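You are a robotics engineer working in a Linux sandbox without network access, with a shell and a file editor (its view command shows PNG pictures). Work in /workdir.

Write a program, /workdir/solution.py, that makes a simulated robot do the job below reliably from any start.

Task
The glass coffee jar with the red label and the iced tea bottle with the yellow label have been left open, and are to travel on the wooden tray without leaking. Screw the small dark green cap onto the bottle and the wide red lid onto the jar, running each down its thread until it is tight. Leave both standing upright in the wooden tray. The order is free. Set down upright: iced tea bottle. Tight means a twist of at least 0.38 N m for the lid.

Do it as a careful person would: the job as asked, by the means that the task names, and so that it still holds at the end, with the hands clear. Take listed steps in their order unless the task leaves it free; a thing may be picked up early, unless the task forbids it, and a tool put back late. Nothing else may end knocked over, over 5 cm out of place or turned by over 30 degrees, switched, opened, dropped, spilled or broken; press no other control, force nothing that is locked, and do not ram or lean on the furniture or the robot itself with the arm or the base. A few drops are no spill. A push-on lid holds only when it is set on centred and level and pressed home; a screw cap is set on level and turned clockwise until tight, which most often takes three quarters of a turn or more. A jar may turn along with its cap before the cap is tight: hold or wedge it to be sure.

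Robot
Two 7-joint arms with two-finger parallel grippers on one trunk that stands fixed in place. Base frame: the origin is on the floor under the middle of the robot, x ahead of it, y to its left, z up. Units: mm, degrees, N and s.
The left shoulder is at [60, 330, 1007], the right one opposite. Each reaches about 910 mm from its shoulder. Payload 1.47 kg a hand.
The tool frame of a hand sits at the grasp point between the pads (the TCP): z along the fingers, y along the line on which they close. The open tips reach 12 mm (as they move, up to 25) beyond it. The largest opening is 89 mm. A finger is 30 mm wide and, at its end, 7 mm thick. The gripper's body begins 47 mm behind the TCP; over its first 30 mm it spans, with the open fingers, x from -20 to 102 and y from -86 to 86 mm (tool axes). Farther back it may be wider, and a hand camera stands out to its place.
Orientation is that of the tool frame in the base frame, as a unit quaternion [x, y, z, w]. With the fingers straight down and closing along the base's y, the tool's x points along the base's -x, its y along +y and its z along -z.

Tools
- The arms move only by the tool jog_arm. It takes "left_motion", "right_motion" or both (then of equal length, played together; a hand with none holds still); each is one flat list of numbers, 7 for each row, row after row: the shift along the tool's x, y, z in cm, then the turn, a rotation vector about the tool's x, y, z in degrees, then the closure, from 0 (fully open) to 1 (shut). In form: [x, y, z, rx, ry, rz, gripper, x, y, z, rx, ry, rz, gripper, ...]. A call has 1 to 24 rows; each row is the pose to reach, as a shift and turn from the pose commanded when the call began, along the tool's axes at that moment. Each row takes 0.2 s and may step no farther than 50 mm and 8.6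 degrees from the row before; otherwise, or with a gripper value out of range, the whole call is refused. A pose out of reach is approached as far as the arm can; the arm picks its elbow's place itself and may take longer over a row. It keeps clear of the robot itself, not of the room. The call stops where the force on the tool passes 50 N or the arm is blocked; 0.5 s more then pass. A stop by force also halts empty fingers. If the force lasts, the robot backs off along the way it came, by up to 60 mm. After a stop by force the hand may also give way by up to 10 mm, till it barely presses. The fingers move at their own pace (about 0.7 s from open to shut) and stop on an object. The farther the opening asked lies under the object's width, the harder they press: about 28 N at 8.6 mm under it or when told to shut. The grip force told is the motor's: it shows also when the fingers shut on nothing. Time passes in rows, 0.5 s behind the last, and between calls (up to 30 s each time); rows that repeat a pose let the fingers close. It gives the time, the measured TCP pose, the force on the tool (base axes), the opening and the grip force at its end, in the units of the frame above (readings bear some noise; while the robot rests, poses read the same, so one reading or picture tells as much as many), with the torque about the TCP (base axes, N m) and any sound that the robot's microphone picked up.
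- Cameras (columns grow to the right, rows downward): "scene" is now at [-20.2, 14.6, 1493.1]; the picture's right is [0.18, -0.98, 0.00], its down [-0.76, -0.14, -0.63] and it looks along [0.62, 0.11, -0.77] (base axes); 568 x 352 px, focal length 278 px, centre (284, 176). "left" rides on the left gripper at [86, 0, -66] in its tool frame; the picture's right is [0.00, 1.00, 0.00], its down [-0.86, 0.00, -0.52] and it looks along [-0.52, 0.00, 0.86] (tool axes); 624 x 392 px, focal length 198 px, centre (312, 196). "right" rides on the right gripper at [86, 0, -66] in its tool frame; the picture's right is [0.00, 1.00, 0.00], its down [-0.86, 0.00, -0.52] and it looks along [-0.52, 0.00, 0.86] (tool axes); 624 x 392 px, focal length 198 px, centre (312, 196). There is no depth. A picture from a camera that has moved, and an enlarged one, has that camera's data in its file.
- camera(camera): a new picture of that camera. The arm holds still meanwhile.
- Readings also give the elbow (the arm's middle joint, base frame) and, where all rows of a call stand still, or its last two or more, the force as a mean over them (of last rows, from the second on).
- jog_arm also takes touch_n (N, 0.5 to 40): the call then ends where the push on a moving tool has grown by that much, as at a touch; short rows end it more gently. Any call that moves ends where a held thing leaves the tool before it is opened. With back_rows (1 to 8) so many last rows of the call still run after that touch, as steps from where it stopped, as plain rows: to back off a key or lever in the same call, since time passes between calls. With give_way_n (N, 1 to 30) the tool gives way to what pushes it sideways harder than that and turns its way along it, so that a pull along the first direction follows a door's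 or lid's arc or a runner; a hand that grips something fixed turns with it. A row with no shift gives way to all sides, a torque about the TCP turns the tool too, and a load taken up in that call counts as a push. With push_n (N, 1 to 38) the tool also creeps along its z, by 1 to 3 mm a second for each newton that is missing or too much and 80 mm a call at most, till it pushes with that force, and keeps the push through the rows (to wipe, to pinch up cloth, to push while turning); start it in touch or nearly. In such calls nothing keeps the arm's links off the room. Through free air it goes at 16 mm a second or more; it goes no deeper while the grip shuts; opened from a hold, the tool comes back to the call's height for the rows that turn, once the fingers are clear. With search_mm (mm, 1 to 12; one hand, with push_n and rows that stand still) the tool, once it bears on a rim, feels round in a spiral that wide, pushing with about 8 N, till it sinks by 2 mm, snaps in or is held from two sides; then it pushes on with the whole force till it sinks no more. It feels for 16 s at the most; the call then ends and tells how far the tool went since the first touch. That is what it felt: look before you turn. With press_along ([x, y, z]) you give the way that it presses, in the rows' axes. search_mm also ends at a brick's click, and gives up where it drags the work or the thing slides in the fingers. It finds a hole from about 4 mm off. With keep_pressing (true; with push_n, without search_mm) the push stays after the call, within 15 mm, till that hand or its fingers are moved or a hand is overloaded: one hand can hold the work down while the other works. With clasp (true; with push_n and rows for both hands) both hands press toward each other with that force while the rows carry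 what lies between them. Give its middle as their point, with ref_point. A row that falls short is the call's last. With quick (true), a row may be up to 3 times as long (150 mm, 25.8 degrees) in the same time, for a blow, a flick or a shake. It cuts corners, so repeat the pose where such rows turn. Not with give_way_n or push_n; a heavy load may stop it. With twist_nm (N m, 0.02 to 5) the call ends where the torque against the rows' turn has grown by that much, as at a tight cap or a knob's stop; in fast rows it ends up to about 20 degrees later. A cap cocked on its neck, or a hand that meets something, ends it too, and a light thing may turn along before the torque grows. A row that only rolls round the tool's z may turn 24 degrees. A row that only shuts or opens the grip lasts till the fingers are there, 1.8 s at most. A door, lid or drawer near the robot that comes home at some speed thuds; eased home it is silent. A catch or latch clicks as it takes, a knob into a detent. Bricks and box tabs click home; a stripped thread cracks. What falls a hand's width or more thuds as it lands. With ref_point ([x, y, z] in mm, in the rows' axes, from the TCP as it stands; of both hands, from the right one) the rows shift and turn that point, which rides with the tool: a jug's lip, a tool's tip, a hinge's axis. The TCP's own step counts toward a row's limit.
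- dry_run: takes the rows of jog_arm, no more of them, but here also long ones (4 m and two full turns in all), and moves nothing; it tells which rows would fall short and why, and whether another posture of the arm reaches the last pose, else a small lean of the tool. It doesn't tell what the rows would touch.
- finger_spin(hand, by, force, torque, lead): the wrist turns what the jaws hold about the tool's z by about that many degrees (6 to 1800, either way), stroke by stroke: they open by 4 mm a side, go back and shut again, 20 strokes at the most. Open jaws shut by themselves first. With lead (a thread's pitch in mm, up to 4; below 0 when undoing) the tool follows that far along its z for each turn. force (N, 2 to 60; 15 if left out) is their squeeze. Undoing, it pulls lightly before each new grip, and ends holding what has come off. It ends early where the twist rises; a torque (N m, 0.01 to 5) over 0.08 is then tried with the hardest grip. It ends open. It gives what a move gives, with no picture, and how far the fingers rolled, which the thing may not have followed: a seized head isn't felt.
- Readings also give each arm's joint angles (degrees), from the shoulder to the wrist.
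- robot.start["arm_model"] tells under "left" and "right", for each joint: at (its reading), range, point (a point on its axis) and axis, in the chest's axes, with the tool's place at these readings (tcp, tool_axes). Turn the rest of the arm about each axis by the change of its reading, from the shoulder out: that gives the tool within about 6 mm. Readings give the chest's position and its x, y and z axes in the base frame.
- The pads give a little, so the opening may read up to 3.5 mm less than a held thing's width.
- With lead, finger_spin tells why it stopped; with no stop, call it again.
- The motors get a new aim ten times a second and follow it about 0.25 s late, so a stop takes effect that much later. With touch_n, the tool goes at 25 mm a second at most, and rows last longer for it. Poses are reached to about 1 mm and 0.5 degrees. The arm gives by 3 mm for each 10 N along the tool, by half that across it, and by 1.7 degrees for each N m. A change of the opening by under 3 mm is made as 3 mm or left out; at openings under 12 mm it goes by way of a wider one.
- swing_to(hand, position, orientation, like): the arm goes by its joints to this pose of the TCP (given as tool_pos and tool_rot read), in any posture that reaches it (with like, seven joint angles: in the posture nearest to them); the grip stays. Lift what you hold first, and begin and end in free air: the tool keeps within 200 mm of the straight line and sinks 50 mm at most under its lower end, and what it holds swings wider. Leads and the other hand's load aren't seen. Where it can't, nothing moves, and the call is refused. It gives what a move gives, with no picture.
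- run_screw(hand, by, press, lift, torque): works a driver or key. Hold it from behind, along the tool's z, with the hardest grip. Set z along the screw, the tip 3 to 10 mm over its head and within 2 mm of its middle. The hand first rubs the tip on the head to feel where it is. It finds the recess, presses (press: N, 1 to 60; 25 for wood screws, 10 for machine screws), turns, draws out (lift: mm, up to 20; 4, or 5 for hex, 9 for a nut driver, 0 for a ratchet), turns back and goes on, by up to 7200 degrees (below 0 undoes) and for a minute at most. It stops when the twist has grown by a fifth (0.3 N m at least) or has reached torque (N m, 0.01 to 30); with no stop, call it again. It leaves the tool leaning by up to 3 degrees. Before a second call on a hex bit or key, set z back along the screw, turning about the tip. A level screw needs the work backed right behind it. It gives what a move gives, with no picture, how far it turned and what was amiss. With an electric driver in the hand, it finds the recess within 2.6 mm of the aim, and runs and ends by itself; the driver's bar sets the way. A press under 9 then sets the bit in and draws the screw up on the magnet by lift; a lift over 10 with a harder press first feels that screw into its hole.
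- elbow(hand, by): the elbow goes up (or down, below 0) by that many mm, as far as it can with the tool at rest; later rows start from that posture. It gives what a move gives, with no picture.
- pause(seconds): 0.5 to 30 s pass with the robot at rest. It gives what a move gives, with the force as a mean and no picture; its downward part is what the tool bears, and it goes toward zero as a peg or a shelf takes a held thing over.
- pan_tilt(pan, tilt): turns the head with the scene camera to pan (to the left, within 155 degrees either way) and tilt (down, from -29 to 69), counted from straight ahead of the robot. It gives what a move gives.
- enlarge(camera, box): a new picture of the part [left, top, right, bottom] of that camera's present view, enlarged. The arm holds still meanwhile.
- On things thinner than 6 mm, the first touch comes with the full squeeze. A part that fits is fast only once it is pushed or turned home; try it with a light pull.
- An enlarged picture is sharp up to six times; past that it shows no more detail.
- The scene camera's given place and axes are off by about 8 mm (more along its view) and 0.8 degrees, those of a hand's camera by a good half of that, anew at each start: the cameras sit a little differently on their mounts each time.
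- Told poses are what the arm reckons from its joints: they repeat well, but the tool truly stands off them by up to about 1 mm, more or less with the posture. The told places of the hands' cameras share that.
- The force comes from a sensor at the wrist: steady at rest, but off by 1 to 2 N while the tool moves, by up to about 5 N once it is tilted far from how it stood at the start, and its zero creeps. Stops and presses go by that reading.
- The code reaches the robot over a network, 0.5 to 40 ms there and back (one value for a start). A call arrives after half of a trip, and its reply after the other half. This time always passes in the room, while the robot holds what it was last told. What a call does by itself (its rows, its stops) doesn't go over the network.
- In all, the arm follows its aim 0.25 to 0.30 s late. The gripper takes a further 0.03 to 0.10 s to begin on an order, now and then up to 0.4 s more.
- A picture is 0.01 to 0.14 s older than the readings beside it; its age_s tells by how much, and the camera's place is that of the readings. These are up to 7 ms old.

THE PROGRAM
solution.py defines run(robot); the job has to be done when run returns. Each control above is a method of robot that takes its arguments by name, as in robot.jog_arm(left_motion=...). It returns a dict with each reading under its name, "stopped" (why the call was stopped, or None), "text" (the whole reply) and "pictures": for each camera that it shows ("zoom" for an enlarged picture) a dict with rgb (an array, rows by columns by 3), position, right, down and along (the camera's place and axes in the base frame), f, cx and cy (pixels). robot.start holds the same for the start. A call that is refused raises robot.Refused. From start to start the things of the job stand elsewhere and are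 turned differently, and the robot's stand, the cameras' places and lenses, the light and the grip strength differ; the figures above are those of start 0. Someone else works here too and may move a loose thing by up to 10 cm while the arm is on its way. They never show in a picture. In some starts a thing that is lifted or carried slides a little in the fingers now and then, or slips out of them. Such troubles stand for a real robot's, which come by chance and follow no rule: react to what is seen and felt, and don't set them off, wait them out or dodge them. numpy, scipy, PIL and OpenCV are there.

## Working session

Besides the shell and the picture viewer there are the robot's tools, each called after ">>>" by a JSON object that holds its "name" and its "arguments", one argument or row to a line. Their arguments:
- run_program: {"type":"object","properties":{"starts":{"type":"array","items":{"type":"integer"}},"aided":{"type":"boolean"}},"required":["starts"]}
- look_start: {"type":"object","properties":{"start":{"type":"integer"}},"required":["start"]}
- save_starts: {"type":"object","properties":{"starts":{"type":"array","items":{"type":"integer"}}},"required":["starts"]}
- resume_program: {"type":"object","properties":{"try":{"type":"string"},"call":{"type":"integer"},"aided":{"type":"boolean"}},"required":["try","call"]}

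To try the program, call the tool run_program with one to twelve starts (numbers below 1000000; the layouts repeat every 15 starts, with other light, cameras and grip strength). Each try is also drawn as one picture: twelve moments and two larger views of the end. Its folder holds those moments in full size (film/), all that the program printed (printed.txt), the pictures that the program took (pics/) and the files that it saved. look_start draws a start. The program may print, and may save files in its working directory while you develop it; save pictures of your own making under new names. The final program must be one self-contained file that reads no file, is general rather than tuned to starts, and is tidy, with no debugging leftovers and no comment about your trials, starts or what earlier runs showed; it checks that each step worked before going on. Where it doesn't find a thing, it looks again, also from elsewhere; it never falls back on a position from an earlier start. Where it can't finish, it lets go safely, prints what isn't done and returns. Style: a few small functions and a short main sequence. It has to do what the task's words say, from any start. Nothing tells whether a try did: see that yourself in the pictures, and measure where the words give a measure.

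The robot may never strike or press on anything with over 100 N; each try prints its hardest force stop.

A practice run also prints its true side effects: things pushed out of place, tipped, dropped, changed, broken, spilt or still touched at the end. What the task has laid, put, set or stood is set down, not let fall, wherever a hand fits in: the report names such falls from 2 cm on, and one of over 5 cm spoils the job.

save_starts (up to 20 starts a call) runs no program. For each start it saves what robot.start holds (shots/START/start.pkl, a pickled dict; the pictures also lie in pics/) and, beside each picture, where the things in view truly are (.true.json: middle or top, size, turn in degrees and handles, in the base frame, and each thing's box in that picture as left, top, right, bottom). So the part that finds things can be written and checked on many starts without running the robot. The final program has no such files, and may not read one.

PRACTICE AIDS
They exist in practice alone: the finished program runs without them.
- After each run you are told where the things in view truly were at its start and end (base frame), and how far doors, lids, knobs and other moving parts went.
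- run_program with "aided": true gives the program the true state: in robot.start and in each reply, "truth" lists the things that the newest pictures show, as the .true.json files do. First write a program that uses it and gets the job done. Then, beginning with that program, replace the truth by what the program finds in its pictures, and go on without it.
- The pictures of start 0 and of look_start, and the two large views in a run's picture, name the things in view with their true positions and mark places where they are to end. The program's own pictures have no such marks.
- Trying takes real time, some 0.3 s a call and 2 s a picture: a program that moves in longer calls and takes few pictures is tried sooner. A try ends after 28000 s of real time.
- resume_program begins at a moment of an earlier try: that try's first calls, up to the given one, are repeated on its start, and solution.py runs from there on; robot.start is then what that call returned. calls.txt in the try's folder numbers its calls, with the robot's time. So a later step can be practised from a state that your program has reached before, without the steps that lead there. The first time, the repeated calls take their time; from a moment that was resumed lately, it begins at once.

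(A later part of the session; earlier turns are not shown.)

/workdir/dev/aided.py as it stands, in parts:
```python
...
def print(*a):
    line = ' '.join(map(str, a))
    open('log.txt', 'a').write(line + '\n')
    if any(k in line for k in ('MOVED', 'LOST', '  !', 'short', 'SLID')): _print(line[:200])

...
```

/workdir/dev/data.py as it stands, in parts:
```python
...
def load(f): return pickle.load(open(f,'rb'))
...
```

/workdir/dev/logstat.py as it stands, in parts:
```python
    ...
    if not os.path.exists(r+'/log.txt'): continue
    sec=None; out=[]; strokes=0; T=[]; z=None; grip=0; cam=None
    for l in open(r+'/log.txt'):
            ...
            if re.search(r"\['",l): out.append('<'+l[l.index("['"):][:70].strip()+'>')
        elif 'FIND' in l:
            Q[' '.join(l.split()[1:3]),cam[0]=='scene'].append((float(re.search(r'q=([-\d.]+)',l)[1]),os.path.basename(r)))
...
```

```bash
cd /workdir; sed -n 1,380p dev/main.py
```

```text
"""Screw the caps onto the iced tea bottle and the coffee jar, then stand both in the tray.

One hand holds a vessel from the side while the other sets the cap on and turns it tight;
that hand then carries the vessel to the tray. Units: mm, degrees, N and N m.
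"""
from collections import namedtuple
from dataclasses import dataclass

import cv2
import numpy as np
from scipy.spatial.transform import Rotation

UP = np.array([0., 0., 1.])
TABLE = 900.
WORK_AREA = (570, 0), (300, 520, 0)  # middle and half extent
CLEAR = 270.                         # height at which a hand passes above the vessels
HOLD_HEIGHT = 98.
TRAY_SIZE = np.array([460., 310.])
TRAY_FLOOR, TRAY_WALL, TRAY_HANDLE = 9., 45., 62.
OPEN = 89.
REACH = 780.                         # from the shoulder, for a hand that carries a vessel
FINGER = (15, 51.8, -7), (15, 51.8, 11), (15, 44.5, 11), (-15, 44.5, 11), (-15, 44.5, -25)
PITCH = 4.
TIGHT, TIGHT_ENOUGH = .55, .43

# profile: (height, radius) from the foot up. rings: heights of label edges.
# patches: (colour, from height, to height, share that rules the thing out, share that fits).
# least: the lowest score that counts as seeing it.
Shape = namedtuple('Shape', 'name radius height profile rings patches least')
CAP = Shape('green cap', 20.5, 15., [(0, 19.8), (14, 19.5)], [], [('green', 2, 14, .2, .7)], .2)
LID = Shape('red lid', 33., 26., [(0, 32.6), (24, 31.7)], [], [('red', 2, 24, .3, .8)], .26)
BOTTLE = Shape('iced tea bottle', 33., 207.,
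               [(2, 29), (12, 32.8), (115, 32.8), (130, 31), (175, 17.8), (202, 17.3)],
               [52.5, 116.5], [('yellow', 30, 110, 0, .05), ('dark', 110, 125, .1, .4)], .4)
JAR = Shape('coffee jar', 40., 167.,
            [(4, 37.5), (12, 39.7), (42, 39.7), (62, 36), (88, 40), (110, 39.3), (120, 36.5),
             (132, 30.5), (162.5, 29.8)],
            [], [('dark', 70, 115, .5, .9), ('yellow', 30, 110, .2, .05)], .22)
Tray = namedtuple('Tray', 'middle yaw')


class Trouble(Exception):
    """A step did not work."""


def need(condition, complaint):
    if not condition:
        raise Trouble(complaint)


def retry(tries, step, *arguments):
    """Run a step until it works."""
    for _ in range(tries - 1):
        try:
            return step(*arguments)
        except Trouble as trouble:
            print(f'{trouble}; trying again')
    return step(*arguments)


# ---------------------------------------------------------------- geometry

def heading(azimuth):
    return np.array([np.cos(np.radians(azimuth)), np.sin(np.radians(azimuth)), 0.])


def yawed(azimuth):
    """Rows: the directions ahead, left and up of something turned to this azimuth."""
    return np.array([heading(azimuth), heading(azimuth + 90), UP])


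def aim(azimuth, tilt):
    """The orientation of a hand that points along the azimuth and dips by tilt, camera on top."""
    ahead = Rotation.from_matrix([[0, 0, 1], [0, -1, 0], [1, 0, 0]])
    return Rotation.from_euler('ZY', [azimuth, tilt], degrees=True) * ahead


def level(point, height):
    """The point at a given height over the table."""
    return np.array([point[0], point[1], TABLE + height])


def apart(a, b):
    return np.linalg.norm((a - b)[..., :2], axis=-1)


def grid(middles, span, step):
    """Points within the span round each middle."""
    axes = np.meshgrid(*(np.arange(-s, s + step / 2, step) for s in span), indexing='ij')
    return (np.reshape(middles, (-1, 1, 3)) + np.stack(axes, -1).reshape(-1, 3)).reshape(-1, 3)


def spread(corners, count):
    """Evenly spaced points along a polyline."""
    corners = np.array(corners, float)
    run = np.r_[0, np.cumsum(np.linalg.norm(np.diff(corners, axis=0), axis=1))]
    return np.stack([np.interp(np.linspace(0, run[-1], count), run, c) for c in corners.T], -1)


def room(discs, place, azimuth, obstacles):
    """The least gap between obstacles and a hand made of mirrored (ahead, aside, radius) discs."""
    gaps = [apart(place + [ahead, side * aside, 0] @ yawed(azimuth), foot) - radius - shape.radius
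            for ahead, aside, radius in discs for side in (1, -1) for shape, foot in obstacles]
    return min(gaps, default=np.inf)


# ---------------------------------------------------------------- seeing

class View:
    """A picture, white-balanced on the table, with the camera that took it."""

    def __init__(self, picture, shift=0):
        self.eye = np.array(picture['position']) + shift
        self.axes = np.array([picture['right'], picture['down'], picture['along']])
        self.focal, self.centre = picture['f'], np.array([picture['cx'], picture['cy']]) - .5
        rgb = cv2.GaussianBlur(picture['rgb'].astype(np.float32), (0, 0), .7)
        rgb /= np.median(rgb, (0, 1)) + .01
        r, g, b = np.log(rgb + .08).transpose(2, 0, 1)
        red, blue, light = r - g, b - g, (r + g + b) / 3
        self.image = np.dstack([rgb, 1.5 * red])
        self.masks = {'green': (red < -.1) & (red + blue < -.06) & (blue > -.18) & (light < 0),
                      'red': red + np.minimum(blue, 0) > .25,
                      'yellow': (blue < -.3) & (red > -.05) & (red < .08 - .15 * blue),
                      'wood': (red > .07) & (red < .45) & (red - blue > .15) & (light < -.15),
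                      'dark': (light < -.3) & (blue > -.25)}

    def project(self, points):
        local = (points - self.eye) @ self.axes.T
        return self.centre + self.focal * local[..., :2] / np.maximum(local[..., 2:], 1)

    @staticmethod
    def sample(image, pixels):
        parts = np.array_split(pixels.astype(np.float32), len(pixels) // 30000 + 1)
        return np.concatenate([cv2.remap(image, part, None, cv2.INTER_LINEAR,
                                         borderMode=cv2.BORDER_REPLICATE) for part in parts])

    def shows(self, colour, points):
        return self.sample(self.masks[colour].astype(np.float32), self.project(points))

    def edge(self, lines, reach, calm=0.):
        """How well each line in space lies on an edge; calm asks for a plain outer side."""
        pixels = self.project(lines)
        normal = np.diff(pixels, axis=1)[..., ::-1] * [-1, 1]
        length = np.linalg.norm(normal, axis=-1) + 1e-9
        middle, out = (pixels[:, 1:] + pixels[:, :-1]) / 2, normal * reach / length[..., None]

        def contrast(near, far):
            a, b = (self.sample(self.image, middle + k * out) for k in (near, far))
            return 1 - .7 / (abs(a - b).sum(-1) + .7)
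        score = contrast(-1, 1) - (calm * contrast(3, 5) if calm else 0)
        return (score * length).sum(1) / length.sum(1)


def outlines(view, profile, feet, count=40):
    """Silhouettes of an upright round thing at each foot: near arc, side, far arc, side."""
    height, radius = spread(profile, count).T
    x, y, z = (view.eye - feet).T[..., None]
    side = (radius + np.gradient(radius, height) * (z - height)) / (np.hypot(x, y) + 1e-9)
    side, sweep = np.arccos(side.clip(-1, 1)), np.linspace(-1, 1, count)
    angle = np.arctan2(y, x) + np.hstack(
        [side[:, :1] * sweep, side, np.pi + (np.pi - side[:, -1:]) * sweep, -side[:, ::-1]])
    height, radius = (np.r_[[v[0]] * count, v, [v[-1]] * count, v[::-1]] for v in (height, radius))
    parts = np.broadcast_arrays(radius * np.cos(angle), radius * np.sin(angle), height)
    return feet[:, None] + np.stack(parts, -1)


def colouring(view, shape, feet):
    """For each foot, from 0 to 1, whether the thing's colours show where they should."""
    k, score = np.arange(40), np.ones(len(feet))
    radius = .8 * shape.radius * np.sqrt(k * .37 % 1)
    for colour, low, high, wrong, right in shape.patches:
        inside = np.c_[radius * np.cos(k * 2.4), radius * np.sin(k * 2.4), np.linspace(low, high, 40)]
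        share = view.shows(colour, feet[:, None] + inside).mean(1)
        score *= np.clip((share - wrong) / (right - wrong), 0, 1)
    return score


def likeness(view, shape, feet, reach):
    """For each foot, how well the picture matches the thing's outline and colours."""
    score = view.edge(outlines(view, shape.profile, feet), reach, calm=.7)
    for height in shape.rings:
        ring = outlines(view, [(height, shape.radius), (height + 1, shape.radius)], feet)
        score += .35 * view.edge(ring[:, :ring.shape[1] // 4], reach)
    return score * colouring(view, shape, feet)


def find(view, shape, guess, span=(120, 120, 0), avoid=()):
    """The foot of the thing within the span round the guess, or None if it does not show."""
    step = 2 * np.linalg.norm(guess - view.eye) / view.focal
    feet = grid(guess, span, step)
    feet = feet[colouring(view, shape, feet) >= .5]
    for _, place in avoid:
        feet = feet[apart(feet, place) > 130]
    if not len(feet):
        return None
    for reach, keep in (2.5, 60), (1.2, 6), (1, 1):
        score = likeness(view, shape, feet, reach)
        best = feet[np.argsort(-score)[:keep]]
        feet, step = grid(best, np.sign(span) * step, step / 3), step / 3
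    return best[0] if score.max() > shape.least else None


def confirm(view, shape, foot, within):
    """The thing's exact foot in a closer view, provided that it is still about there."""
    seen = find(view, shape, foot)
    need(seen is not None and apart(seen, foot) < within, f'the {shape.name} is not where it was')
    return seen


def find_tray(view, step=5., band=35.):
    """The tray, from the part of the table that looks wooden at both foot and rim height."""
    x, y = np.meshgrid(np.arange(350, 1250, step), np.arange(-550, 550, step))
    wood = np.minimum(*(view.shows('wood', np.dstack([x, y, np.full_like(x, TABLE + height)]))
                        for height in (0, TRAY_WALL)))
    offsets = np.dstack(np.meshgrid(*[np.arange(-320, 321, step)] * 2))
    tray, best = None, .4
    for yaw in range(0, 180, 3):
        beyond = (abs(offsets @ yawed(yaw)[:2, :2].T) - TRAY_SIZE / 2).max(-1)
        weight = np.select([beyond < -band, beyond < 0, beyond < band], [.2, 1, -1])
        score = cv2.filter2D(wood, -1, weight / weight.clip(0).sum(), borderType=cv2.BORDER_CONSTANT)
        if score.max() > best:
            at, best = score.argmax(), score.max()
            tray = Tray(level((x.flat[at], y.flat[at]), TRAY_FLOOR), yaw)
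    return tray


def camera_shift(view, tcp, orientation):
    """How far a hand's camera is off its told place (tool axes), judged by the open fingers."""
    fingers = [(spread(FINGER, 50) * [1, side, 1])[::side] for side in (1, -1)]
    shift, to_base = np.zeros(3), orientation.as_matrix().T
    for span, step, reach in (18, 1.5, 2.5), (2.4, .4, 1), (.3, .1, 1):
        shifts = grid(shift, [span] * 3, step)
        score = sum(view.edge(tcp + (f - shifts[:, None]) @ to_base, reach) for f in fingers) / 2
        shift = shifts[score.argmax()]
    return shift if score.max() > .45 else None


# ---------------------------------------------------------------- the robot

class Hand:
    """One arm. Its orientation is kept as an unwrapped azimuth and a tilt (see aim)."""

    def __init__(self, robot, name, readings):
        self.robot, self.name, self.readings = robot, name, readings
        self.side = 1 if name == 'left' else -1
        self.shoulder = np.array([60., 330. * self.side, 1007.])
        self.parked = [400, 380 * self.side, 1250], -10 * self.side, 60
        self.ready = [480, 100 * self.side, 1250], -20 * self.side, 0
        self.azimuth, self.tilt = -180. * self.side, 90.
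        self.opening, self.sideways, self.shift = OPEN, False, np.zeros(3)

    def read(self, what):
        return np.array(self.readings[f'{self.name}_{what}'])

    @property
    def place(self):
        return self.read('tool_pos')

    @property
    def orientation(self):
        return Rotation.from_quat(self.read('tool_rot'))

    def bearing(self, point):
        x, y, _ = point - self.shoulder
        return np.degrees(np.arctan2(y, x))

    def holds(self, shape):
        return self.opening == 0 and abs(self.read('finger_gap') - 2 * shape.radius + 1) < 5

    def command(self, control, **arguments):
        """Call a control. Returns whether it stopped early at a touch or twist, as asked."""
        try:
            self.readings.update(control(**arguments))
        except self.robot.Refused as refusal:
            raise Trouble(f'{self.name} arm: {refusal}') from None
        x, y, z = self.orientation.as_matrix().T
        self.azimuth += (np.degrees(np.arctan2(y[0], -y[1])) - self.azimuth + 180) % 360 - 180
        self.tilt = np.degrees(np.arctan2(-z[2], x[2]))
        stopped, asked = self.readings['stopped'], {'touch_n', 'push_n'} & set(arguments)
        need(not stopped or asked and 'left the tool' not in stopped, f'{self.name} arm: {stopped}')
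        return bool(stopped)

    def jog(self, rows, **options):
        """Play rows of (shift in mm, turn) in the tool's axes."""
        closure = 1 - self.opening / OPEN
        motion = [float(v) for row in rows for v in (*np.divide(row[:3], 10), *row[3:], closure)]
        return self.command(self.robot.jog_arm, **{f'{self.name}_motion': motion}, **options)

    def move(self, place, azimuth=None, tilt=None, step=40., slack=10., **options):
        """Go straight to a pose. Returns True where touch_n, if given, ended the move."""
        start = np.r_[self.place, self.azimuth, self.tilt]
        goal = np.r_[place, self.azimuth if azimuth is None else azimuth,
                     5 * round(self.tilt / 5) if tilt is None else tilt]
        way = goal - start
        count = int(max(np.linalg.norm(way[:3]) / step, np.linalg.norm(way[3:]) / 6.5)) + 1
        for poses in np.array_split(np.linspace(start, goal, count + 1)[1:], (count + 23) // 24):
            back = self.orientation.inv()
            if self.jog([np.r_[back.apply(pose[:3] - self.place),
                               (back * aim(*pose[3:])).as_rotvec(degrees=True)]
                         for pose in poses], **options):
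                return True
            need(np.linalg.norm(self.place - poses[-1, :3]) < slack, f'the {self.name} arm fell short')
        return False

    def creep(self, place):
        """Go to a place slowly, minding a touch."""
        need(not self.move(place, step=10, touch_n=6), f'the {self.name} hand met something')

    def settle(self, place, azimuth=None):
        """Go to a pose exactly."""
        for _ in range(4):
            self.move(place, azimuth)
            if np.linalg.norm(self.place - place) < .6:
                return

    def lower(self, place):
        """Go down toward a place until something firm stops the hand."""
        for _ in range(5):
            before = self.place[2]
            if not self.move(place, step=3, touch_n=3) or before - self.place[2] < 1:
                return

    def grip(self, opening):
        self.opening = min(opening, OPEN)
        self.jog([np.zeros(6)])

    def seize(self, shape):
        self.grip(0)
        need(self.holds(shape), f'the fingers missed the {shape.name}')

    def look(self):
        picture = self.robot.camera(camera=self.name)['pictures'][self.name]
        return View(picture, self.orientation.apply(self.shift))

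    def calibrate(self):
        for tilt in 60, 45, 30:
            self.move(self.place, tilt=tilt)
            shift = camera_shift(self.look(), self.place, self.orientation)
            if shift is not None:
                self.shift = shift
                return
        raise Trouble(f'the {self.name} camera does not show the fingers')

    def swing(self, place, azimuth, tilt, posture):
        retry(5, lambda: self.command(self.robot.swing_to, hand=self.name, position=place,
                                      orientation=aim(azimuth, tilt).as_quat().tolist(), like=posture))
        self.sideways = tilt == 0

    def turn_sideways(self):
        """Take the posture in which the hand reaches a vessel level."""
        self.swing(*self.ready, [36, -24, 4, 127, -121, 23, 125])

    def rise(self, height=CLEAR):
        if self.place[2] < TABLE + height - 5:
            self.move(level(self.place, height), slack=60)

    def park(self):
        """Rise and go to the side, out of the head camera's view and the other arm's way."""
        self.rise()
        if self.sideways:
            self.move(*self.ready)
            self.swing(*self.parked, [20, -35, -10, 100, 0, 70, 0])
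        else:
            self.move(*self.parked)


@dataclass(eq=False)
class Job:
    vessel: Shape
    cap: Shape
    seat: float            # height of the cap's rim when it is set on
    home: float            # and when it is run down
    top: Hand
    holder: Hand
    origin: tuple = ()     # the pose in which the top hand took what it holds
    way_out: tuple = ()    # the place from which the holder came down
    on_neck: bool = False  # the cap was brought over the neck and may lie there
    capped: bool = False
    tight: bool = False
    stowed: bool = False
```

```bash
cd /workdir; sed -n 381,800p dev/main.py
```

```text
    @property
    def opening(self):
        return min(2 * self.cap.radius + 24, OPEN)

    @property
    def grasp_depth(self):
        """The TCP's height over the cap's rim when the fingertips end just above that rim."""
        return np.sqrt(55 ** 2 - (self.cap.radius - 9) ** 2) - 27


class Bench:
    """The robot's two hands, its head camera and the two vessels to be dealt with."""

    def __init__(self, robot):
        self.robot, readings = robot, dict(robot.start)
        self.hands = left, right = Hand(robot, 'left', readings), Hand(robot, 'right', readings)
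        self.jobs = (Job(BOTTLE, CAP, seat=194.5, home=191.5, top=right, holder=left),
                     Job(JAR, LID, seat=143.6, home=141., top=left, holder=right))

    def prepare(self):
        self.robot.pan_tilt(pan=0, tilt=48)
        for hand in self.hands:
            hand.move([330, 300 * hand.side, 1270])
            hand.park()
            hand.calibrate()

    def look(self):
        return View(self.robot.camera(camera='scene')['pictures']['scene'])

    def survey(self, name, search):
        """Search the head camera's picture; failing that, look from elsewhere with the hands."""
        found = search(self.look())
        for hand in self.hands:
            if found is None and hand.opening:
                for x, y in (450, 200), (600, 200), (450, 0):
                    if found is None:
                        hand.move([x, y * hand.side, 1280], -20 * hand.side, 45)
                        found = search(hand.look())
                hand.park()
        need(found is not None, f'the {name} is nowhere to be seen')
        return found

    def sight(self, view, job):
        """Where a view shows a vessel, or None. A closed one is told by its cap."""
        middle, span = WORK_AREA
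        if job.capped:
            rim = find(view, job.cap, level(middle, job.home + TRAY_FLOOR / 2), span)
            return None if rim is None else level(rim, 0)
        closed = self.vessels(view, [other for other in self.jobs if other.capped])
        return find(view, job.vessel, level(middle, 0), span, avoid=closed)

    def vessels(self, view, jobs):
        """(shape, place) of those of the vessels that show in a view."""
        found = [(job.vessel, self.sight(view, job)) for job in jobs]
        return [(shape, place) for shape, place in found if place is not None]

    def obstacles(self, but=None):
        return self.vessels(self.look(), [job for job in self.jobs if job is not but])

    def locate_vessel(self, job):
        return self.survey(job.vessel.name, lambda view: self.sight(view, job))

    def locate_cap(self, cap):
        middle, span = WORK_AREA
        return self.survey(cap.name, lambda view: find(view, cap, level(middle, 0), span))


# ---------------------------------------------------------------- closing a vessel

def pick_cap(bench, job):
    """Take the cap from above and wait with it at the side."""
    hand, cap = job.top, job.cap
    discs = (0, 20, 36), (0, job.opening / 2 + 30, 12), (60, 0, 10), (95, 0, 18)
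    foot, vessels = bench.locate_cap(cap), bench.obstacles()
    straight = hand.bearing(foot)
    azimuth = max(straight + np.arange(-150, 151, 10),
                  key=lambda a: min(room(discs, foot, a, vessels), 45) - .03 * abs(a - straight))
    hand.grip(job.opening)
    hand.move(level(foot, CLEAR), azimuth, 90)
    foot = confirm(hand.look(), cap, foot, 45)
    hand.move(level(foot, CLEAR))
    hand.creep(level(foot, 70))
    grasp = level(confirm(hand.look(), cap, foot, 10), job.grasp_depth)
    hand.settle(level(grasp, 60))
    hand.creep(grasp)
    hand.settle(grasp)
    job.origin = grasp, azimuth, 90
    hand.seize(cap)
    hand.rise()
    hand.move([420, 400 * hand.side, 1200], 0)


def side_azimuth(hand, foot, obstacles):
    """The direction from which to reach a vessel: past the other one, with the elbow still bent."""
    outline = (0, 52, 14), (-30, 62, 14), (-60, 74, 14), (-85, 25, 38), (-130, 20, 38), (-180, 10, 45)
    discs = [(ahead - back, aside, radius) for back in (0, 50, 100) for ahead, aside, radius in outline]

    def merit(slant):
        azimuth = hand.bearing(foot) + hand.side * slant
        overreach = max(apart(foot - 347 * heading(azimuth), hand.shoulder) - 555, 0)
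        return min(room(discs, foot, azimuth, obstacles), 18) - .25 * abs(slant - 35) - overreach
    return hand.bearing(foot) + hand.side * max(range(15, 76, 5), key=merit)


def hold_vessel(bench, job):
    """Grip the standing vessel level, with its axis at the TCP."""
    hand = job.holder
    release_vessel(job)
    outline = job.vessel._replace(patches=[], least=.15)  # from near, the glass pales the colours
    foot = bench.locate_vessel(job)
    azimuth = side_azimuth(hand, foot, bench.obstacles(but=job))
    ahead = heading(azimuth)
    hand.grip(OPEN)
    hand.turn_sideways()
    hand.move(level(foot, CLEAR) - 100 * ahead, azimuth, 20)
    foot = confirm(hand.look(), outline, foot, 45)
    job.way_out = level(foot, CLEAR) - 100 * ahead
    hand.move(job.way_out, azimuth, 0)
    for back in 100, 55:
        hand.creep(level(foot, HOLD_HEIGHT) - back * ahead)
        foot = confirm(hand.look(), outline, foot, 12)
    hand.settle(level(foot, HOLD_HEIGHT) - 55 * ahead, azimuth)
    hand.creep(level(foot, HOLD_HEIGHT))
    hand.settle(level(foot, HOLD_HEIGHT))
    hand.seize(job.vessel)


def release_vessel(job):
    hand = job.holder
    if hand.sideways:
        hand.grip(OPEN)
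        if hand.place[2] < TABLE + HOLD_HEIGHT + 5:
            hand.move(hand.place - apart(hand.place, job.way_out) * heading(hand.azimuth), step=20)
        hand.park()


def bring_cap(job, azimuth):
    """Hold the cap at the neck. Returns the way from the TCP to the middle of its rim."""
    hand, cap, neck = job.top, job.cap, job.holder.place
    carried, job.on_neck = hand.holds(cap), True
    hand.move(level(neck, CLEAR), azimuth, 90)
    if carried:
        rim = find(hand.look(), cap, hand.place - job.grasp_depth * UP, (9, 9, 9))
        need(rim is not None, f'the {cap.name} sits badly in the fingers')
        offset = rim - hand.place
        hand.settle(level(neck, job.vessel.height + 4) - offset)
        return offset
    rim = find(hand.look(), cap, level(neck, job.seat + 8), (15, 15, 15))
    job.on_neck = rim is not None
    need(job.on_neck, f'the {cap.name} is not on the {job.vessel.name}')
    hand.creep(rim + job.grasp_depth * UP)
    hand.seize(cap)
    return -job.grasp_depth * UP


def seat_cap(job, offset):
    """Lower the cap over the neck, feeling for it if need be. Returns the middle of its rim."""
    hand, seat = job.top, level(job.holder.place, job.seat) - offset
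    hand.lower(seat - 6 * UP)
    for width in 5, 9:
        if hand.place[2] > seat[2] + 4:
            hand.jog([np.zeros(6)] * 2, push_n=8, search_mm=width)
    need(hand.holds(job.cap) and abs(hand.place[2] - seat[2]) < 4.5, f'the {job.cap.name} does not seat')
    return hand.place + offset


def regrip(job, rim, azimuth):
    """Take a new grip on the seated cap. Returns the twist that the empty hand reads."""
    hand = job.top
    hand.grip(2 * job.cap.radius + 12)
    hand.settle(rim + job.grasp_depth * UP, azimuth)
    zero = hand.read('wrist_torque')[2]
    hand.seize(job.cap)
    return zero


def run_down(job, rim, azimuth):
    """Turn the cap clockwise in brisk strokes until it drags. Returns where its rim then is."""
    for _ in range(8):
        regrip(job, rim, azimuth)
        drags = job.top.jog([(0, 0, 0, 0, 0, a) for a in range(4, 81, 4)], push_n=5, twist_nm=.15)
        rim = level(rim, max(rim[2] - TABLE - PITCH * (azimuth - job.top.azimuth) / 360, job.home))
        if drags:
            return rim
    raise Trouble(f'the {job.cap.name} turns without catching')


def tighten(job, rim, azimuth, step=1.5):
    """Turn on in small steps, reading the twist at rest. Returns whether the cap got tight."""
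    for _ in range(4):
        zero, twist = regrip(job, rim, azimuth), 0
        while twist < TIGHT and azimuth - job.top.azimuth < 70:
            job.top.jog([(0, 0, PITCH * step / 360, 0, 0, step)] * 3)
            twist = max(twist, job.top.read('wrist_torque')[2] - zero)
        if twist > TIGHT_ENOUGH:
            return True
    return False


def close(bench, job):
    """Screw the cap on. The hands keep their hold."""
    if not job.on_neck:
        pick_cap(bench, job)
    retry(3, hold_vessel, bench, job)
    azimuth = job.holder.azimuth + 40
    rim = seat_cap(job, bring_cap(job, azimuth))
    job.tight = tighten(job, run_down(job, rim, azimuth), azimuth)


# ---------------------------------------------------------------- into the tray

def passing(start, ends, obstacles):
    """For the straight way to each end, the least distance to the side of an obstacle."""
    ways = np.linspace(start, ends, 30)
    return np.min([np.full(len(ends), 200)]
                  + [apart(ways, foot).min(0) - shape.radius for shape, foot in obstacles], 0)


def tray_spot(tray, hand, start, obstacles):
    """A place on the tray's floor toward the hand's own side, clear of the walls and obstacles."""
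    spots = tray.middle + grid((0, 0, 0), (130, 60, 0), 10) @ yawed(tray.yaw)
    reach = apart(spots, hand.shoulder)
    merit = (np.interp(passing(spots, spots, obstacles), (0, 85, 115), (-2000, -60, 0))
             + 3 * np.minimum(passing(start, spots, obstacles), 70)
             + .4 * hand.side * spots[:, 1] - reach - 5 * np.maximum(reach - REACH, 0))
    return spots[merit.argmax()]


def stands_in(tray, place, margin):
    return (abs(yawed(tray.yaw) @ (place - tray.middle))[:2] < TRAY_SIZE / 2 - margin).all()


def carrying(job, foot):
    """The slanting pose in which the hand holds the cap of the vessel at this foot."""
    azimuth = job.top.bearing(foot)
    return foot + (job.home + job.cap.height / 2 + 4) * UP - 4 * heading(azimuth), azimuth, 45


def take_vessel(job, foot):
    """Grip the closed vessel by its cap and lift it a little. Returns where it stood."""
    hand, rim = job.top, job.home * UP
    hand.grip(job.opening)
    for above, within in (110, 45), (50, 10):
        hand.move(*carrying(job, foot + above * UP - 50 * heading(hand.bearing(foot))))
        foot = confirm(hand.look(), job.cap, foot + rim, within) - rim
    job.origin = carrying(job, foot)
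    hand.creep(job.origin[0])
    empty = hand.read('contact_force')[2]
    hand.seize(job.cap)
    hand.move(hand.place + 15 * UP)
    job.capped = empty - hand.read('contact_force')[2] > 2
    need(job.capped, f'the {job.vessel.name} did not come along')
    return foot


def bring_over(job, foot, tray, others):
    """Hold the vessel over a free spot of the tray, watching the tray. Returns that spot."""
    hand, height = job.top, TRAY_HANDLE + 20
    hand.move(*carrying(job, level(foot, height)), step=25)
    for _ in range(4):
        tray = find_tray(hand.look()) or tray
        if stands_in(tray, foot, 70):
            return level(foot, TRAY_FLOOR)
        spot = tray_spot(tray, hand, foot, others)
        if passing(foot, spot[None], others)[0] < job.vessel.radius + 20:
            height = others[0][0].height + TRAY_FLOOR + 20
            hand.move(*carrying(job, level(foot, height)), step=25)
        hand.move(*carrying(job, level(spot, height)), step=25)
        foot = spot
    raise Trouble('the tray does not stay in place')


def carry(bench, job, rough, tray):
    """Lift the closed vessel by its cap and stand it in the tray."""
    others = bench.obstacles(but=job)
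    job.top, job.holder = sorted((job.top, job.holder), key=lambda hand: max(
        apart(tray_spot(tray, hand, rough, others), hand.shoulder), REACH + 40))
    hand, foot = job.top, take_vessel(job, rough)
    spot = bring_over(job, foot, tray, [(shape, place + foot - rough) for shape, place in others])
    down = carrying(job, spot)[0]
    hand.lower(down - 12 * UP)
    need(hand.place[2] < down[2] + 15, f'the {job.vessel.name} does not reach the floor of the tray')
    hand.grip(job.opening)
    hand.move(hand.place + 60 * UP - 40 * heading(hand.azimuth), step=20)
    confirm(hand.look(), job.cap, spot + job.home * UP, 15)


# ---------------------------------------------------------------- the job

def put_back(job):
    """Return what the top hand holds to where it came from."""
    hand, (place, azimuth, tilt) = job.top, job.origin
    hand.move([*place[:2], hand.place[2]], azimuth, tilt, step=25)
    hand.lower(place - 10 * UP)
    hand.grip(job.opening)


def clear_up(job):
    """Let go safely and park both hands. A light pull first tells whether the cap is fast."""
    top, holder = job.top, job.holder
    if top.holds(job.cap) and holder.holds(job.vessel):
        job.capped = top.move(top.place + 24 * UP, step=2, touch_n=4)
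        if job.capped:
            top.grip(job.opening)
    if top.holds(job.cap):
        top.rise(CLEAR + 20)
        if holder.sideways:
            top.park()
            job.on_neck = False
            release_vessel(job)
        put_back(job)
    top.grip(job.opening)
    top.rise(CLEAR + 20)
    top.park()
    release_vessel(job)


def next_step(bench, job):
    """Close the vessel, or carry it, or see that it already stands in the tray."""
    try:
        if not (job.capped and job.tight):
            return close(bench, job)
        foot, tray = bench.locate_vessel(job), bench.survey('tray', find_tray)
        job.stowed = stands_in(tray, foot, 10)
        if not job.stowed:
            carry(bench, job, foot, tray)
    finally:
        retry(3, clear_up, job)


def finish(bench, job):
    job.stowed = False
    for _ in range(8):
        try:
            next_step(bench, job)
        except Trouble as trouble:
            print(f'{job.vessel.name}: {trouble}')
        if job.stowed:
            return


def run(robot):
    bench = Bench(robot)
    try:
        bench.prepare()
        for job in bench.jobs * 2:  # the second round looks whether the first one's work holds
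            finish(bench, job)
    except Trouble as trouble:
        print(trouble)
    for job in bench.jobs:
        print(f'{job.vessel.name}:', 'tight,' if job.capped and job.tight else 'NOT closed tight,',
              'in the tray' if job.stowed else 'NOT in the tray')
```

```bash
cd /workdir; sed -i 's/sec=None; out=\[\]; strokes=0;/sec=None; out=[]; strokes=0; srch=0;/' dev/logstat.py; python dev/logstat.py 015 016 017; ls runs/017_start114 | head -60; cat runs/017_start114/printed.txt
```

```text
calls.txt
d001_calibrate.pkl
d002_calibrate.pkl
d003_survey.pkl
d004_obstacles.pkl
d005_pick_cap.pkl
d006_pick_cap.pkl
d007_survey.pkl
d008_obstacles.pkl
d009_hold_vessel.pkl
d010_hold_vessel.pkl
d011_hold_vessel.pkl
d012_bring_cap.pkl
d013_survey.pkl
d014_survey.pkl
d015_obstacles.pkl
d016_take_vessel.pkl
d017_take_vessel.pkl
d018_bring_over.pkl
d019_bring_over.pkl
d020_carry.pkl
d021_survey.pkl
d022_survey.pkl
d023_survey.pkl
d024_obstacles.pkl
d025_pick_cap.pkl
d026_pick_cap.pkl
d027_survey.pkl
d028_obstacles.pkl
d029_pick_cap.pkl
d030_pick_cap.pkl
d031_survey.pkl
d032_obstacles.pkl
d033_hold_vessel.pkl
d034_hold_vessel.pkl
d035_hold_vessel.pkl
d036_bring_cap.pkl
d037_survey.pkl
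d038_survey.pkl
d039_obstacles.pkl
d040_take_vessel.pkl
d041_take_vessel.pkl
d042_bring_over.pkl
d043_bring_over.pkl
d044_carry.pkl
d045_survey.pkl
d046_survey.pkl
d047_survey.pkl
d048_survey.pkl
d049_survey.pkl
d050_survey.pkl
film
film.png
log.txt
pics
printed.txt
solution.py
coffee jar: left arm: stopped in row 7 (left hand): the held thing left the tool; the commanded pose is now the measured one
iced tea bottle: tight, in the tray
coffee jar: tight, in the trayTraceback (most recent call last):
  File "/workdir/dev/logstat.py", line 21, in <module>
    Q[' '.join(l.split()[1:3]),cam[0]=='scene'].append((float(re.search(r'q=([-\d.]+)',l)[1]),os.path.basename(r)))
                                                              ~~~~~~~~~~~~~~~~~~~~~~~~~~~^^^
TypeError: 'NoneType' object is not subscriptable
```

```bash
cd /workdir; sed -i "s/elif 'FIND' in l:/elif 'FIND' in l and 'q=' in l:/" dev/logstat.py; python dev/logstat.py 016 017
```

```text
start100 g29 seat 221.8S 4str 15st T0.56 z218.7 | seat 165.7 4str 11st T0.62 z163.7 | [bring_over Trouble('the left arm fell short')] [carry Trouble('the left arm fell short')] [bring_over Trouble('the left arm fell short')] [carry Trouble('the left arm fell short')] [bring_over Trouble('the left arm fell short')] [carry Trouble('the left arm fell short')] [bring_over Trouble('the left arm fell short')] [carry Trouble('the left a
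start101 g28 seat 220.8S 4str 15st T0.56 z218.7 | seat 166.4S 4str 10st T0.55 z163.4 |
start103 g28 seat 221.4S 4str 15st T0.73 z218.2 | seat 165.8S 4str 10st T0.54 z164.0 |
start106 g29 seat 221.8S 4str 14st T0.58 z218.3 | seat 166.0 4str 11st T0.61 z164.1 |
start107 g27 seat 221.6 4str 15st T0.93 z218.5 | seat 165.9S 4str 13st T0.62 z165.6 |
start108 g25 seat 221.7 4str 16st T0.61 z218.7 | seat 166.0S 4str 9st T0.56 z165.3 |
start109 g22 seat 221.6 4str 15st T0.80 z218.4 | seat 165.5S 4str 12st T0.61 z163.7 |
start110 g28 seat 220.9S 4str 15st T0.65 z217.9 | seat 166.6S 4str 12st T0.64 z164.6 |
start111 g28 seat 221.3 4str 15st T0.71 z218.3 | seat 166.6S 4str 10st T0.55 z165.2 |
start112 g28 seat 221.7 4str 15st T0.90 z218.2 | seat 166.2 4str 10st T0.55 z163.4 |
start113 g28 seat 221.7 4str 15st T0.71 z217.8 | seat 166.3 4str 11st T0.57 z165.2 |
start114 g26 seat 221.7 4str 14st T0.58 z218.8 | [pick_cap Trouble('left arm: stopped in row 7 (left hand):] seat 160.0 4str 12st T0.54 z163.7 |
start115 g28 seat 221.0S 4str 15st T0.61 z218.5 | seat 165.9S 4str 11st T0.58 z162.9 |
start116 g29 seat 221.8 4str 15st T0.66 z218.7 | seat 165.9S 4str 9st T0.56 z163.8 |
start117 g28 seat 221.2 4str 15st T0.60 z218.7 | seat 165.2S 4str 10st T0.58 z164.2 |
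start118 g28 seat 221.6S 4str 16st T0.76 z219.0 | seat 166.5S 4str 10st T0.57 z164.1 |
start119 g28 seat 221.9 4str 14st T0.72 z219.0 | seat 165.5 4str 11st T0.56 z164.8 |
start120 g28 seat 221.4 4str 15st T0.73 z218.6 | seat 166.5 4str 10st T0.57 z164.3 |
('coffee jar', False) [(0.2, '016_start103'), (0.24, '016_start101'), (0.24, '016_start108')]
('coffee jar', True) [(0.29, '017_start111'), (0.31, '017_start119'), (0.32, '017_start119')]
('green cap', False) [(0.34, '016_start103'), (0.39, '016_start100'), (0.39, '016_start103')]
('green cap', True) [(0.35, '016_start100'), (0.36, '016_start100'), (0.37, '016_start100')]
('iced tea', False) [(0.39, '017_start111'), (0.48, '017_start112'), (0.48, '017_start115')]
('iced tea', True) [(0.65, '016_start106'), (0.67, '016_start106'), (0.69, '017_start116')]
('red lid', False) [(0.31, '017_start115'), (0.34, '017_start111'), (0.35, '017_start114')]
('red lid', True) [(0.4, '017_start115'), (0.41, '017_start115'), (0.41, '017_start118')]
```

View /workdir/runs/017_start114/film.png

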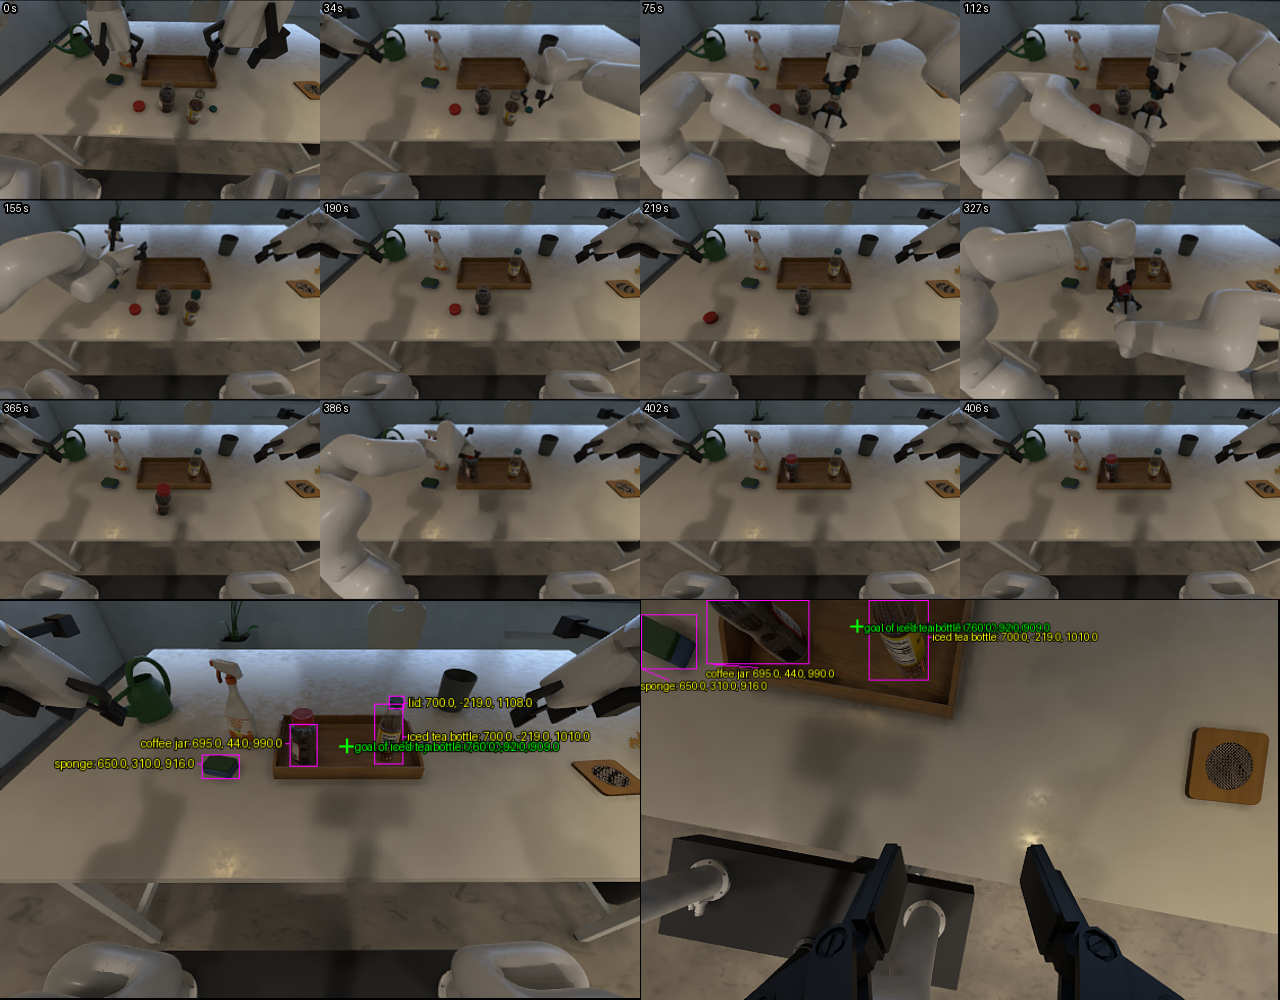

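```bash
cd /workdir; grep -n "pick_cap Trouble" runs/017_start114/log.txt; n=$(grep -n "pick_cap Trouble" runs/017_start114/log.txt | cut -d: -f1); sed -n "$((n-8)),$((n+75))p" runs/017_start114/log.txt | cut -c1-210
```

```text
182:!! pick_cap Trouble('left arm: stopped in row 7 (left hand): the held thing left the tool; the commanded pose is now the measured one')
#134 picture d026 left pick_cap
   FIND red lid [440.1 128.1 900. ] q=0.54  shift [-0.4  0.5  0. ]
#135 t=206.5 jog l 1  [440.1 127.7 960.3] F [0.3 0.2 0. ] T 0.0 gap 88.8 0.0  
#136 t=208.6 jog l 4 {'touch_n': 6} [440.5 128.5 922.4] F [0.2 0.1 0. ] T 0.0 gap 88.8 0.1  
#137 t=209.4 jog l 1  [440.3 128.4 922.3] F [0.2 0.2 0. ] T 0.0 gap 88.8 0.1  
#138 t=211.1 jog l 1  [440.4 128.3 922.4] F [0.2 0.2 0. ] T 0.0 gap 64.8 25.3  
#139 t=213.9 jog l 7  [ 441.4  127.4 1169.6] F [ 0.3  0.2 -0.1] T 0.0 gap 64.8 25.0  
#140 t=216.0 jog l 7  [ 419.7  400.8 1199.8] F [0.3 0.  0.2] T 0.0 gap 0.0 20.5  STOP
!! pick_cap Trouble('left arm: stopped in row 7 (left hand): the held thing left the tool; the commanded pose is now the measured one')
>> clear_up
#141 t=217.6 jog l 1  [ 419.8  400.6 1199.6] F [ 0.4 -0.1 -0.1] T 0.0 gap 88.4 0.0  
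#142 t=219.1 jog l 5  [ 400.   379.9 1249.6] F [0.7 0.2 0. ] T -0.02 gap 88.4 0.0  
>> pick_cap
#143 picture d027 scene survey
   FIND red lid [386.8 454.2 900. ] q=0.68  
#144 picture d028 scene obstacles
   FIND green cap [ 704.1 -214.1 1096. ] q=0.60  
   FIND green cap [ 704.1 -214.1 1096. ] q=0.60  
   FIND coffee jar [444.5 -15.5 900. ] q=0.39  
#145 t=220.8 jog l 1  [ 399.9  380.1 1250. ] F [0.9 0.3 0.3] T -0.04 gap 88.4 0.0  
#146 t=222.8 jog l 7  [ 386.2  454.8 1170.2] F [0.2 0.3 0.3] T 0.0 gap 88.4 0.1  
#147 picture d029 left pick_cap
   FIND red lid [387.3 448.4 900. ] q=0.48  shift [ 0.5 -5.7  0. ]
#148 t=223.7 jog l 1  [ 387.5  448.3 1170. ] F [0.2 0.2 0. ] T -0.01 gap 88.4 0.1  
#149 t=232.3 jog l 21 {'touch_n': 6} [387.4 447.7 969.8] F [ 0.3  0.  -0.1] T 0.0 gap 88.4 0.1  
#150 picture d030 left pick_cap
   FIND red lid [386.3 448.5 900. ] q=0.50  shift [-1.  0.  0.]
#151 t=233.3 jog l 1  [386.5 449.  960.4] F [ 0.4 -0.1  0.2] T 0.0 gap 88.4 0.1  
#152 t=234.1 jog l 1  [386.3 448.  959.5] F [ 0.4 -0.2  0.1] T 0.0 gap 88.4 0.1  
#153 t=234.8 jog l 1  [386.3 448.9 960.4] F [ 0.3 -0.2 -0.2] T 0.0 gap 88.4 0.1  
#154 t=236.9 jog l 4 {'touch_n': 6} [385.8 448.6 922.1] F [ 0.3 -0.1  0. ] T 0.0 gap 88.4 0.1  
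#155 t=237.7 jog l 1  [386.7 448.5 922.3] F [0.4 0.  0. ] T 0.0 gap 88.4 0.0  
#156 t=239.4 jog l 1  [386.3 448.5 922.3] F [0.2 0.1 0. ] T 0.0 gap 65.2 25.1  
#157 t=241.4 jog l 7  [ 386.7  448.9 1170.5] F [ 0.2  0.2 -0.6] T 0.0 gap 64.4 23.5  
#158 t=243.6 jog l 4  [ 420.2  400.8 1200.3] F [ 0.3  0.1 -0.1] T 0.01 gap 64.4 23.1  
>> hold_vessel
#159 picture d031 scene survey
   FIND green cap [ 704.1 -214.7 1096. ] q=0.59  
   FIND coffee jar [444.5 -15.5 900. ] q=0.39  
#160 picture d032 scene obstacles
   FIND green cap [ 705.4 -214.7 1096. ] q=0.59  
#161 t=245.2 jog r 1  [ 400.1 -380.1 1250. ] F [ 0.   0.  -0.3] T 0.0 gap 88.8 0.1  
#162 t=248.9 swi r 0 {'hand': 'right'} [ 480.   -99.6 1249.4] F [ 0.6  0.1 -0.2] T 0.02 gap 88.8 0.1  
#163 t=250.5 jog r 5  [ 343.4  -23.4 1170.6] F [ 0.2  0.4 -0.6] T -0.03 gap 88.8 0.1  
#164 picture d033 right hold_vessel
   FIND coffee jar [447.2 -21.2 900. ] q=0.29  shift [ 2.7 -5.7  0. ]
#165 t=252.1 jog r 4  [ 347.9  -28.2 1170.5] F [ 0.5  0.3 -0.2] T -0.05 gap 88.8 0.0  
#166 t=259.5 jog r 18 {'touch_n': 6} [347.5 -29.7 997.9] F [-0.1  0.1 -0.6] T -0.02 gap 88.8 0.1  
#167 picture d034 right hold_vessel
   FIND coffee jar [444.4 -20.2 900. ] q=0.43  shift [-2.8  1.   0. ]
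#168 t=262.5 jog r 5 {'touch_n': 6} [390.1 -24.1 998.1] F [ 0.8  0.3 -0.2] T -0.06 gap 88.8 0.0  
#169 picture d035 right hold_vessel
   FIND coffee jar [443.8 -19.7 900. ] q=0.39  shift [-0.5  0.4  0. ]
#170 t=264.2 jog r 1  [388.8 -24.3 998.2] F [0.3 0.1 0.2] T -0.02 gap 88.8 0.0  
#171 t=267.0 jog r 6 {'touch_n': 6} [443.5 -19.4 997.6] F [ 0.6  0.3 -0.3] T -0.05 gap 88.8 0.1  
#172 t=267.7 jog r 1  [443.3 -19.6 997.6] F [ 0.3 -0.1 -0.2] T 0.01 gap 88.8 0.1  
#173 t=268.5 jog r 1  [444.5 -20.4 998.1] F [ 0.7  0.4 -0.1] T -0.05 gap 88.8 0.1  
#174 t=269.3 jog r 1  [443.7 -20.  998.1] F [ 0.7  0.2 -0.6] T -0.02 gap 88.8 0.1  
#175 t=270.8 jog r 1  [443.7 -19.7 998.2] F [ 0.8  0.2 -0.1] T -0.05 gap 78.4 26.0  
>> bring_cap
#176 t=273.7 jog l 11  [ 443.9  -20.  1169.5] F [ 0.4  0.  -0.6] T -0.01 gap 64.4 23.4  
#177 picture d036 left bring_cap
   FIND red lid [ 444.2  -19.4 1153.4] q=0.45  shift [0.3 0.6 6.4]
#178 t=277.0 jog l 3  [ 443.4  -20.8 1088. ] F [ 0.3  0.1 -0.1] T 0.0 gap 64.4 23.8  
#179 t=277.8 jog l 1  [ 443.3  -20.6 1087. ] F [ 0.4  0.2 -0.2] T 0.0 gap 64.4 22.8  
>> seat_cap
#180 t=280.8 jog l 12 {'touch_n': 3} [ 443.5  -19.5 1060. ] F [-0.5 -0.2  0.9] T 0.01 gap 64.4 23.6  STOP
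#181 t=281.8 jog l 3 {'touch_n': 3} [ 443.5  -19.5 1060. ] F [ 1.3  0.3 -0.1] T -0.02 gap 64.4 24.0  STOP
>> run_down
#182 t=282.8 jog l 1  [ 443.3  -19.9 1060.1] F [0.4 0.1 0. ] T 0.0 gap 78.4 0.1  
#183 t=283.5 jog l 1  [ 444.5  -19.  1066. ] F [ 0.5 -0.1 -0.4] T 0.0 gap 78.4 0.0  
#184 t=284.3 jog l 1  [ 443.1  -19.2 1066.3] F [ 0.3  0.  -0.2] T 0.0 gap 78.4 0.2  
#185 t=285.1 jog l 1  [ 444.4  -18.7 1066.5] F [ 0.2 -0.2 -0.2] T 0.0 gap 78.4 0.1  
#186 t=285.9 jog l 1  [ 443.1  -19.1 1066.6] F [ 0.2 -0.1 -0.2] T 0.01 gap 78.4 0.1  
#187 t=287.4 jog l 1  [ 443.6  -19.3 1066.7] F [ 0.3 -0.7  0.5] T 0.0 gap 64.8 25.4  
#188 t=293.5 jog l 20 {'push_n': 5, 'twist_nm': 0.15} [ 443.9  -19.6 1066.1] F [ 1.9 -1.9  4.2] T 0.05 gap 64.8 26.1  
#189 t=295.4 jog l 1  [ 444.   -19.9 1066.1] F [ 0.4  0.  -0.2] T -0.01 gap 77.6 0.2  
#190 t=298.5 jog l 13  [ 443.5  -17.3 1062.1] F [ 0.2  0.1 -0.1] T -0.01 gap 77.6 0.0  
#191 t=299.3 jog l 1  [ 443.3  -19.4 1065.3] F [ 0.3  0.3 -0.3] T 0.0 gap 77.6 0.1  
#192 t=300.1 jog l 1  [ 444.5  -19.5 1065.2] F [ 0.2  0.1 -0.2] T -0.01 gap 77.6 0.1  
#193 t=300.9 jog l 1  [ 443.2  -18.9 1065.9] F [ 0.2  0.2 -0.1] T -0.01 gap 77.6 0.0  
#194 t=302.4 jog l 1  [ 443.5  -18.8 1066.2] F [ 1.4 -2.5 -0.4] T 0.0 gap 64.8 25.0  
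#195 t=309.3 jog l 20 {'push_n': 5, 'twist_nm': 0.15} [ 443.7  -19.7 1065.1] F [-0.6 -1.4  5.6] T 0.02 gap 64.8 25.7  
#196 t=310.9 jog l 1  [ 443.7  -19.8 1065.1] F [0.3 0.1 0. ] T -0.01 gap 78.0 0.0  
```

```bash
cd /workdir; ls; ls shots | head -30; python - <<'E'
import json,glob
f=sorted(glob.glob('/workdir/shots/0/pics/*scene*.true.json'))
print(f)
d=json.load(open(f[0]))
for t in (d if isinstance(d,list) else d.get('things',d)): print(t if not isinstance(d,dict) else (t,))
E
ls runs | head -40
```

```text
dev
ls_truth.py
m_left.png
m_right.png
m_scene.png
pics
runs
shots
solution.py
start0
v.png
v2.png
0
1
10
11
12
13
14
15
16
17
18
19
2
3
4
5
6
7
8
9
['/workdir/shots/0/pics/000_scene.true.json']
({'name': 'iced tea bottle', 'centre': [549.0, -119.0, 1001.0], 'size': [66.0, 66.0, 203.0], 'yaw': 117.0, 'tilt': 0, 'foot_top_z': [900.0, 1103.0], 'box': [359, 102, 397, 173]},)
({'name': 'coffee jar', 'centre': [544.0, 20.0, 981.0], 'size': [80.0, 80.0, 163.0], 'yaw': 59.0, 'tilt': 0, 'foot_top_z': [900.0, 1063.0], 'box': [308, 109, 340, 170]},)
({'name': 'tray', 'top': [780.0, -50.0, 909.0], 'size': [428.0, 278.0], 'yaw': -90.0},)
({'name': 'lid', 'centre': [460.0, 170.0, 913.0], 'size': [66.0, 65.0, 26.0], 'yaw': -90.0, 'tilt': 0, 'foot_top_z': [900.0, 926.0], 'box': [252, 162, 276, 185]},)
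({'name': 'lid', 'centre': [490.0, -270.0, 907.0], 'size': [41.0, 41.0, 15.0], 'yaw': -90.0, 'tilt': 0, 'foot_top_z': [900.0, 915.0], 'box': [420, 180, 438, 195]},)
002_start1
003_start0
004_start0
005_start1
006_start1
007_start1
008_start1
009_start1
010_start1
011_start1
012_start0
012_start10
012_start11
012_start12
012_start2
012_start3
012_start4
012_start5
012_start6
012_start7
012_start8
012_start9
013_start1010
013_start1011
013_start1018
013_start1019
013_start20003
013_start20004
013_start31415
013_start777
014_start5
015_start100
015_start101
015_start102
015_start103
015_start104
015_start105
016_start100
016_start101
016_start103
```

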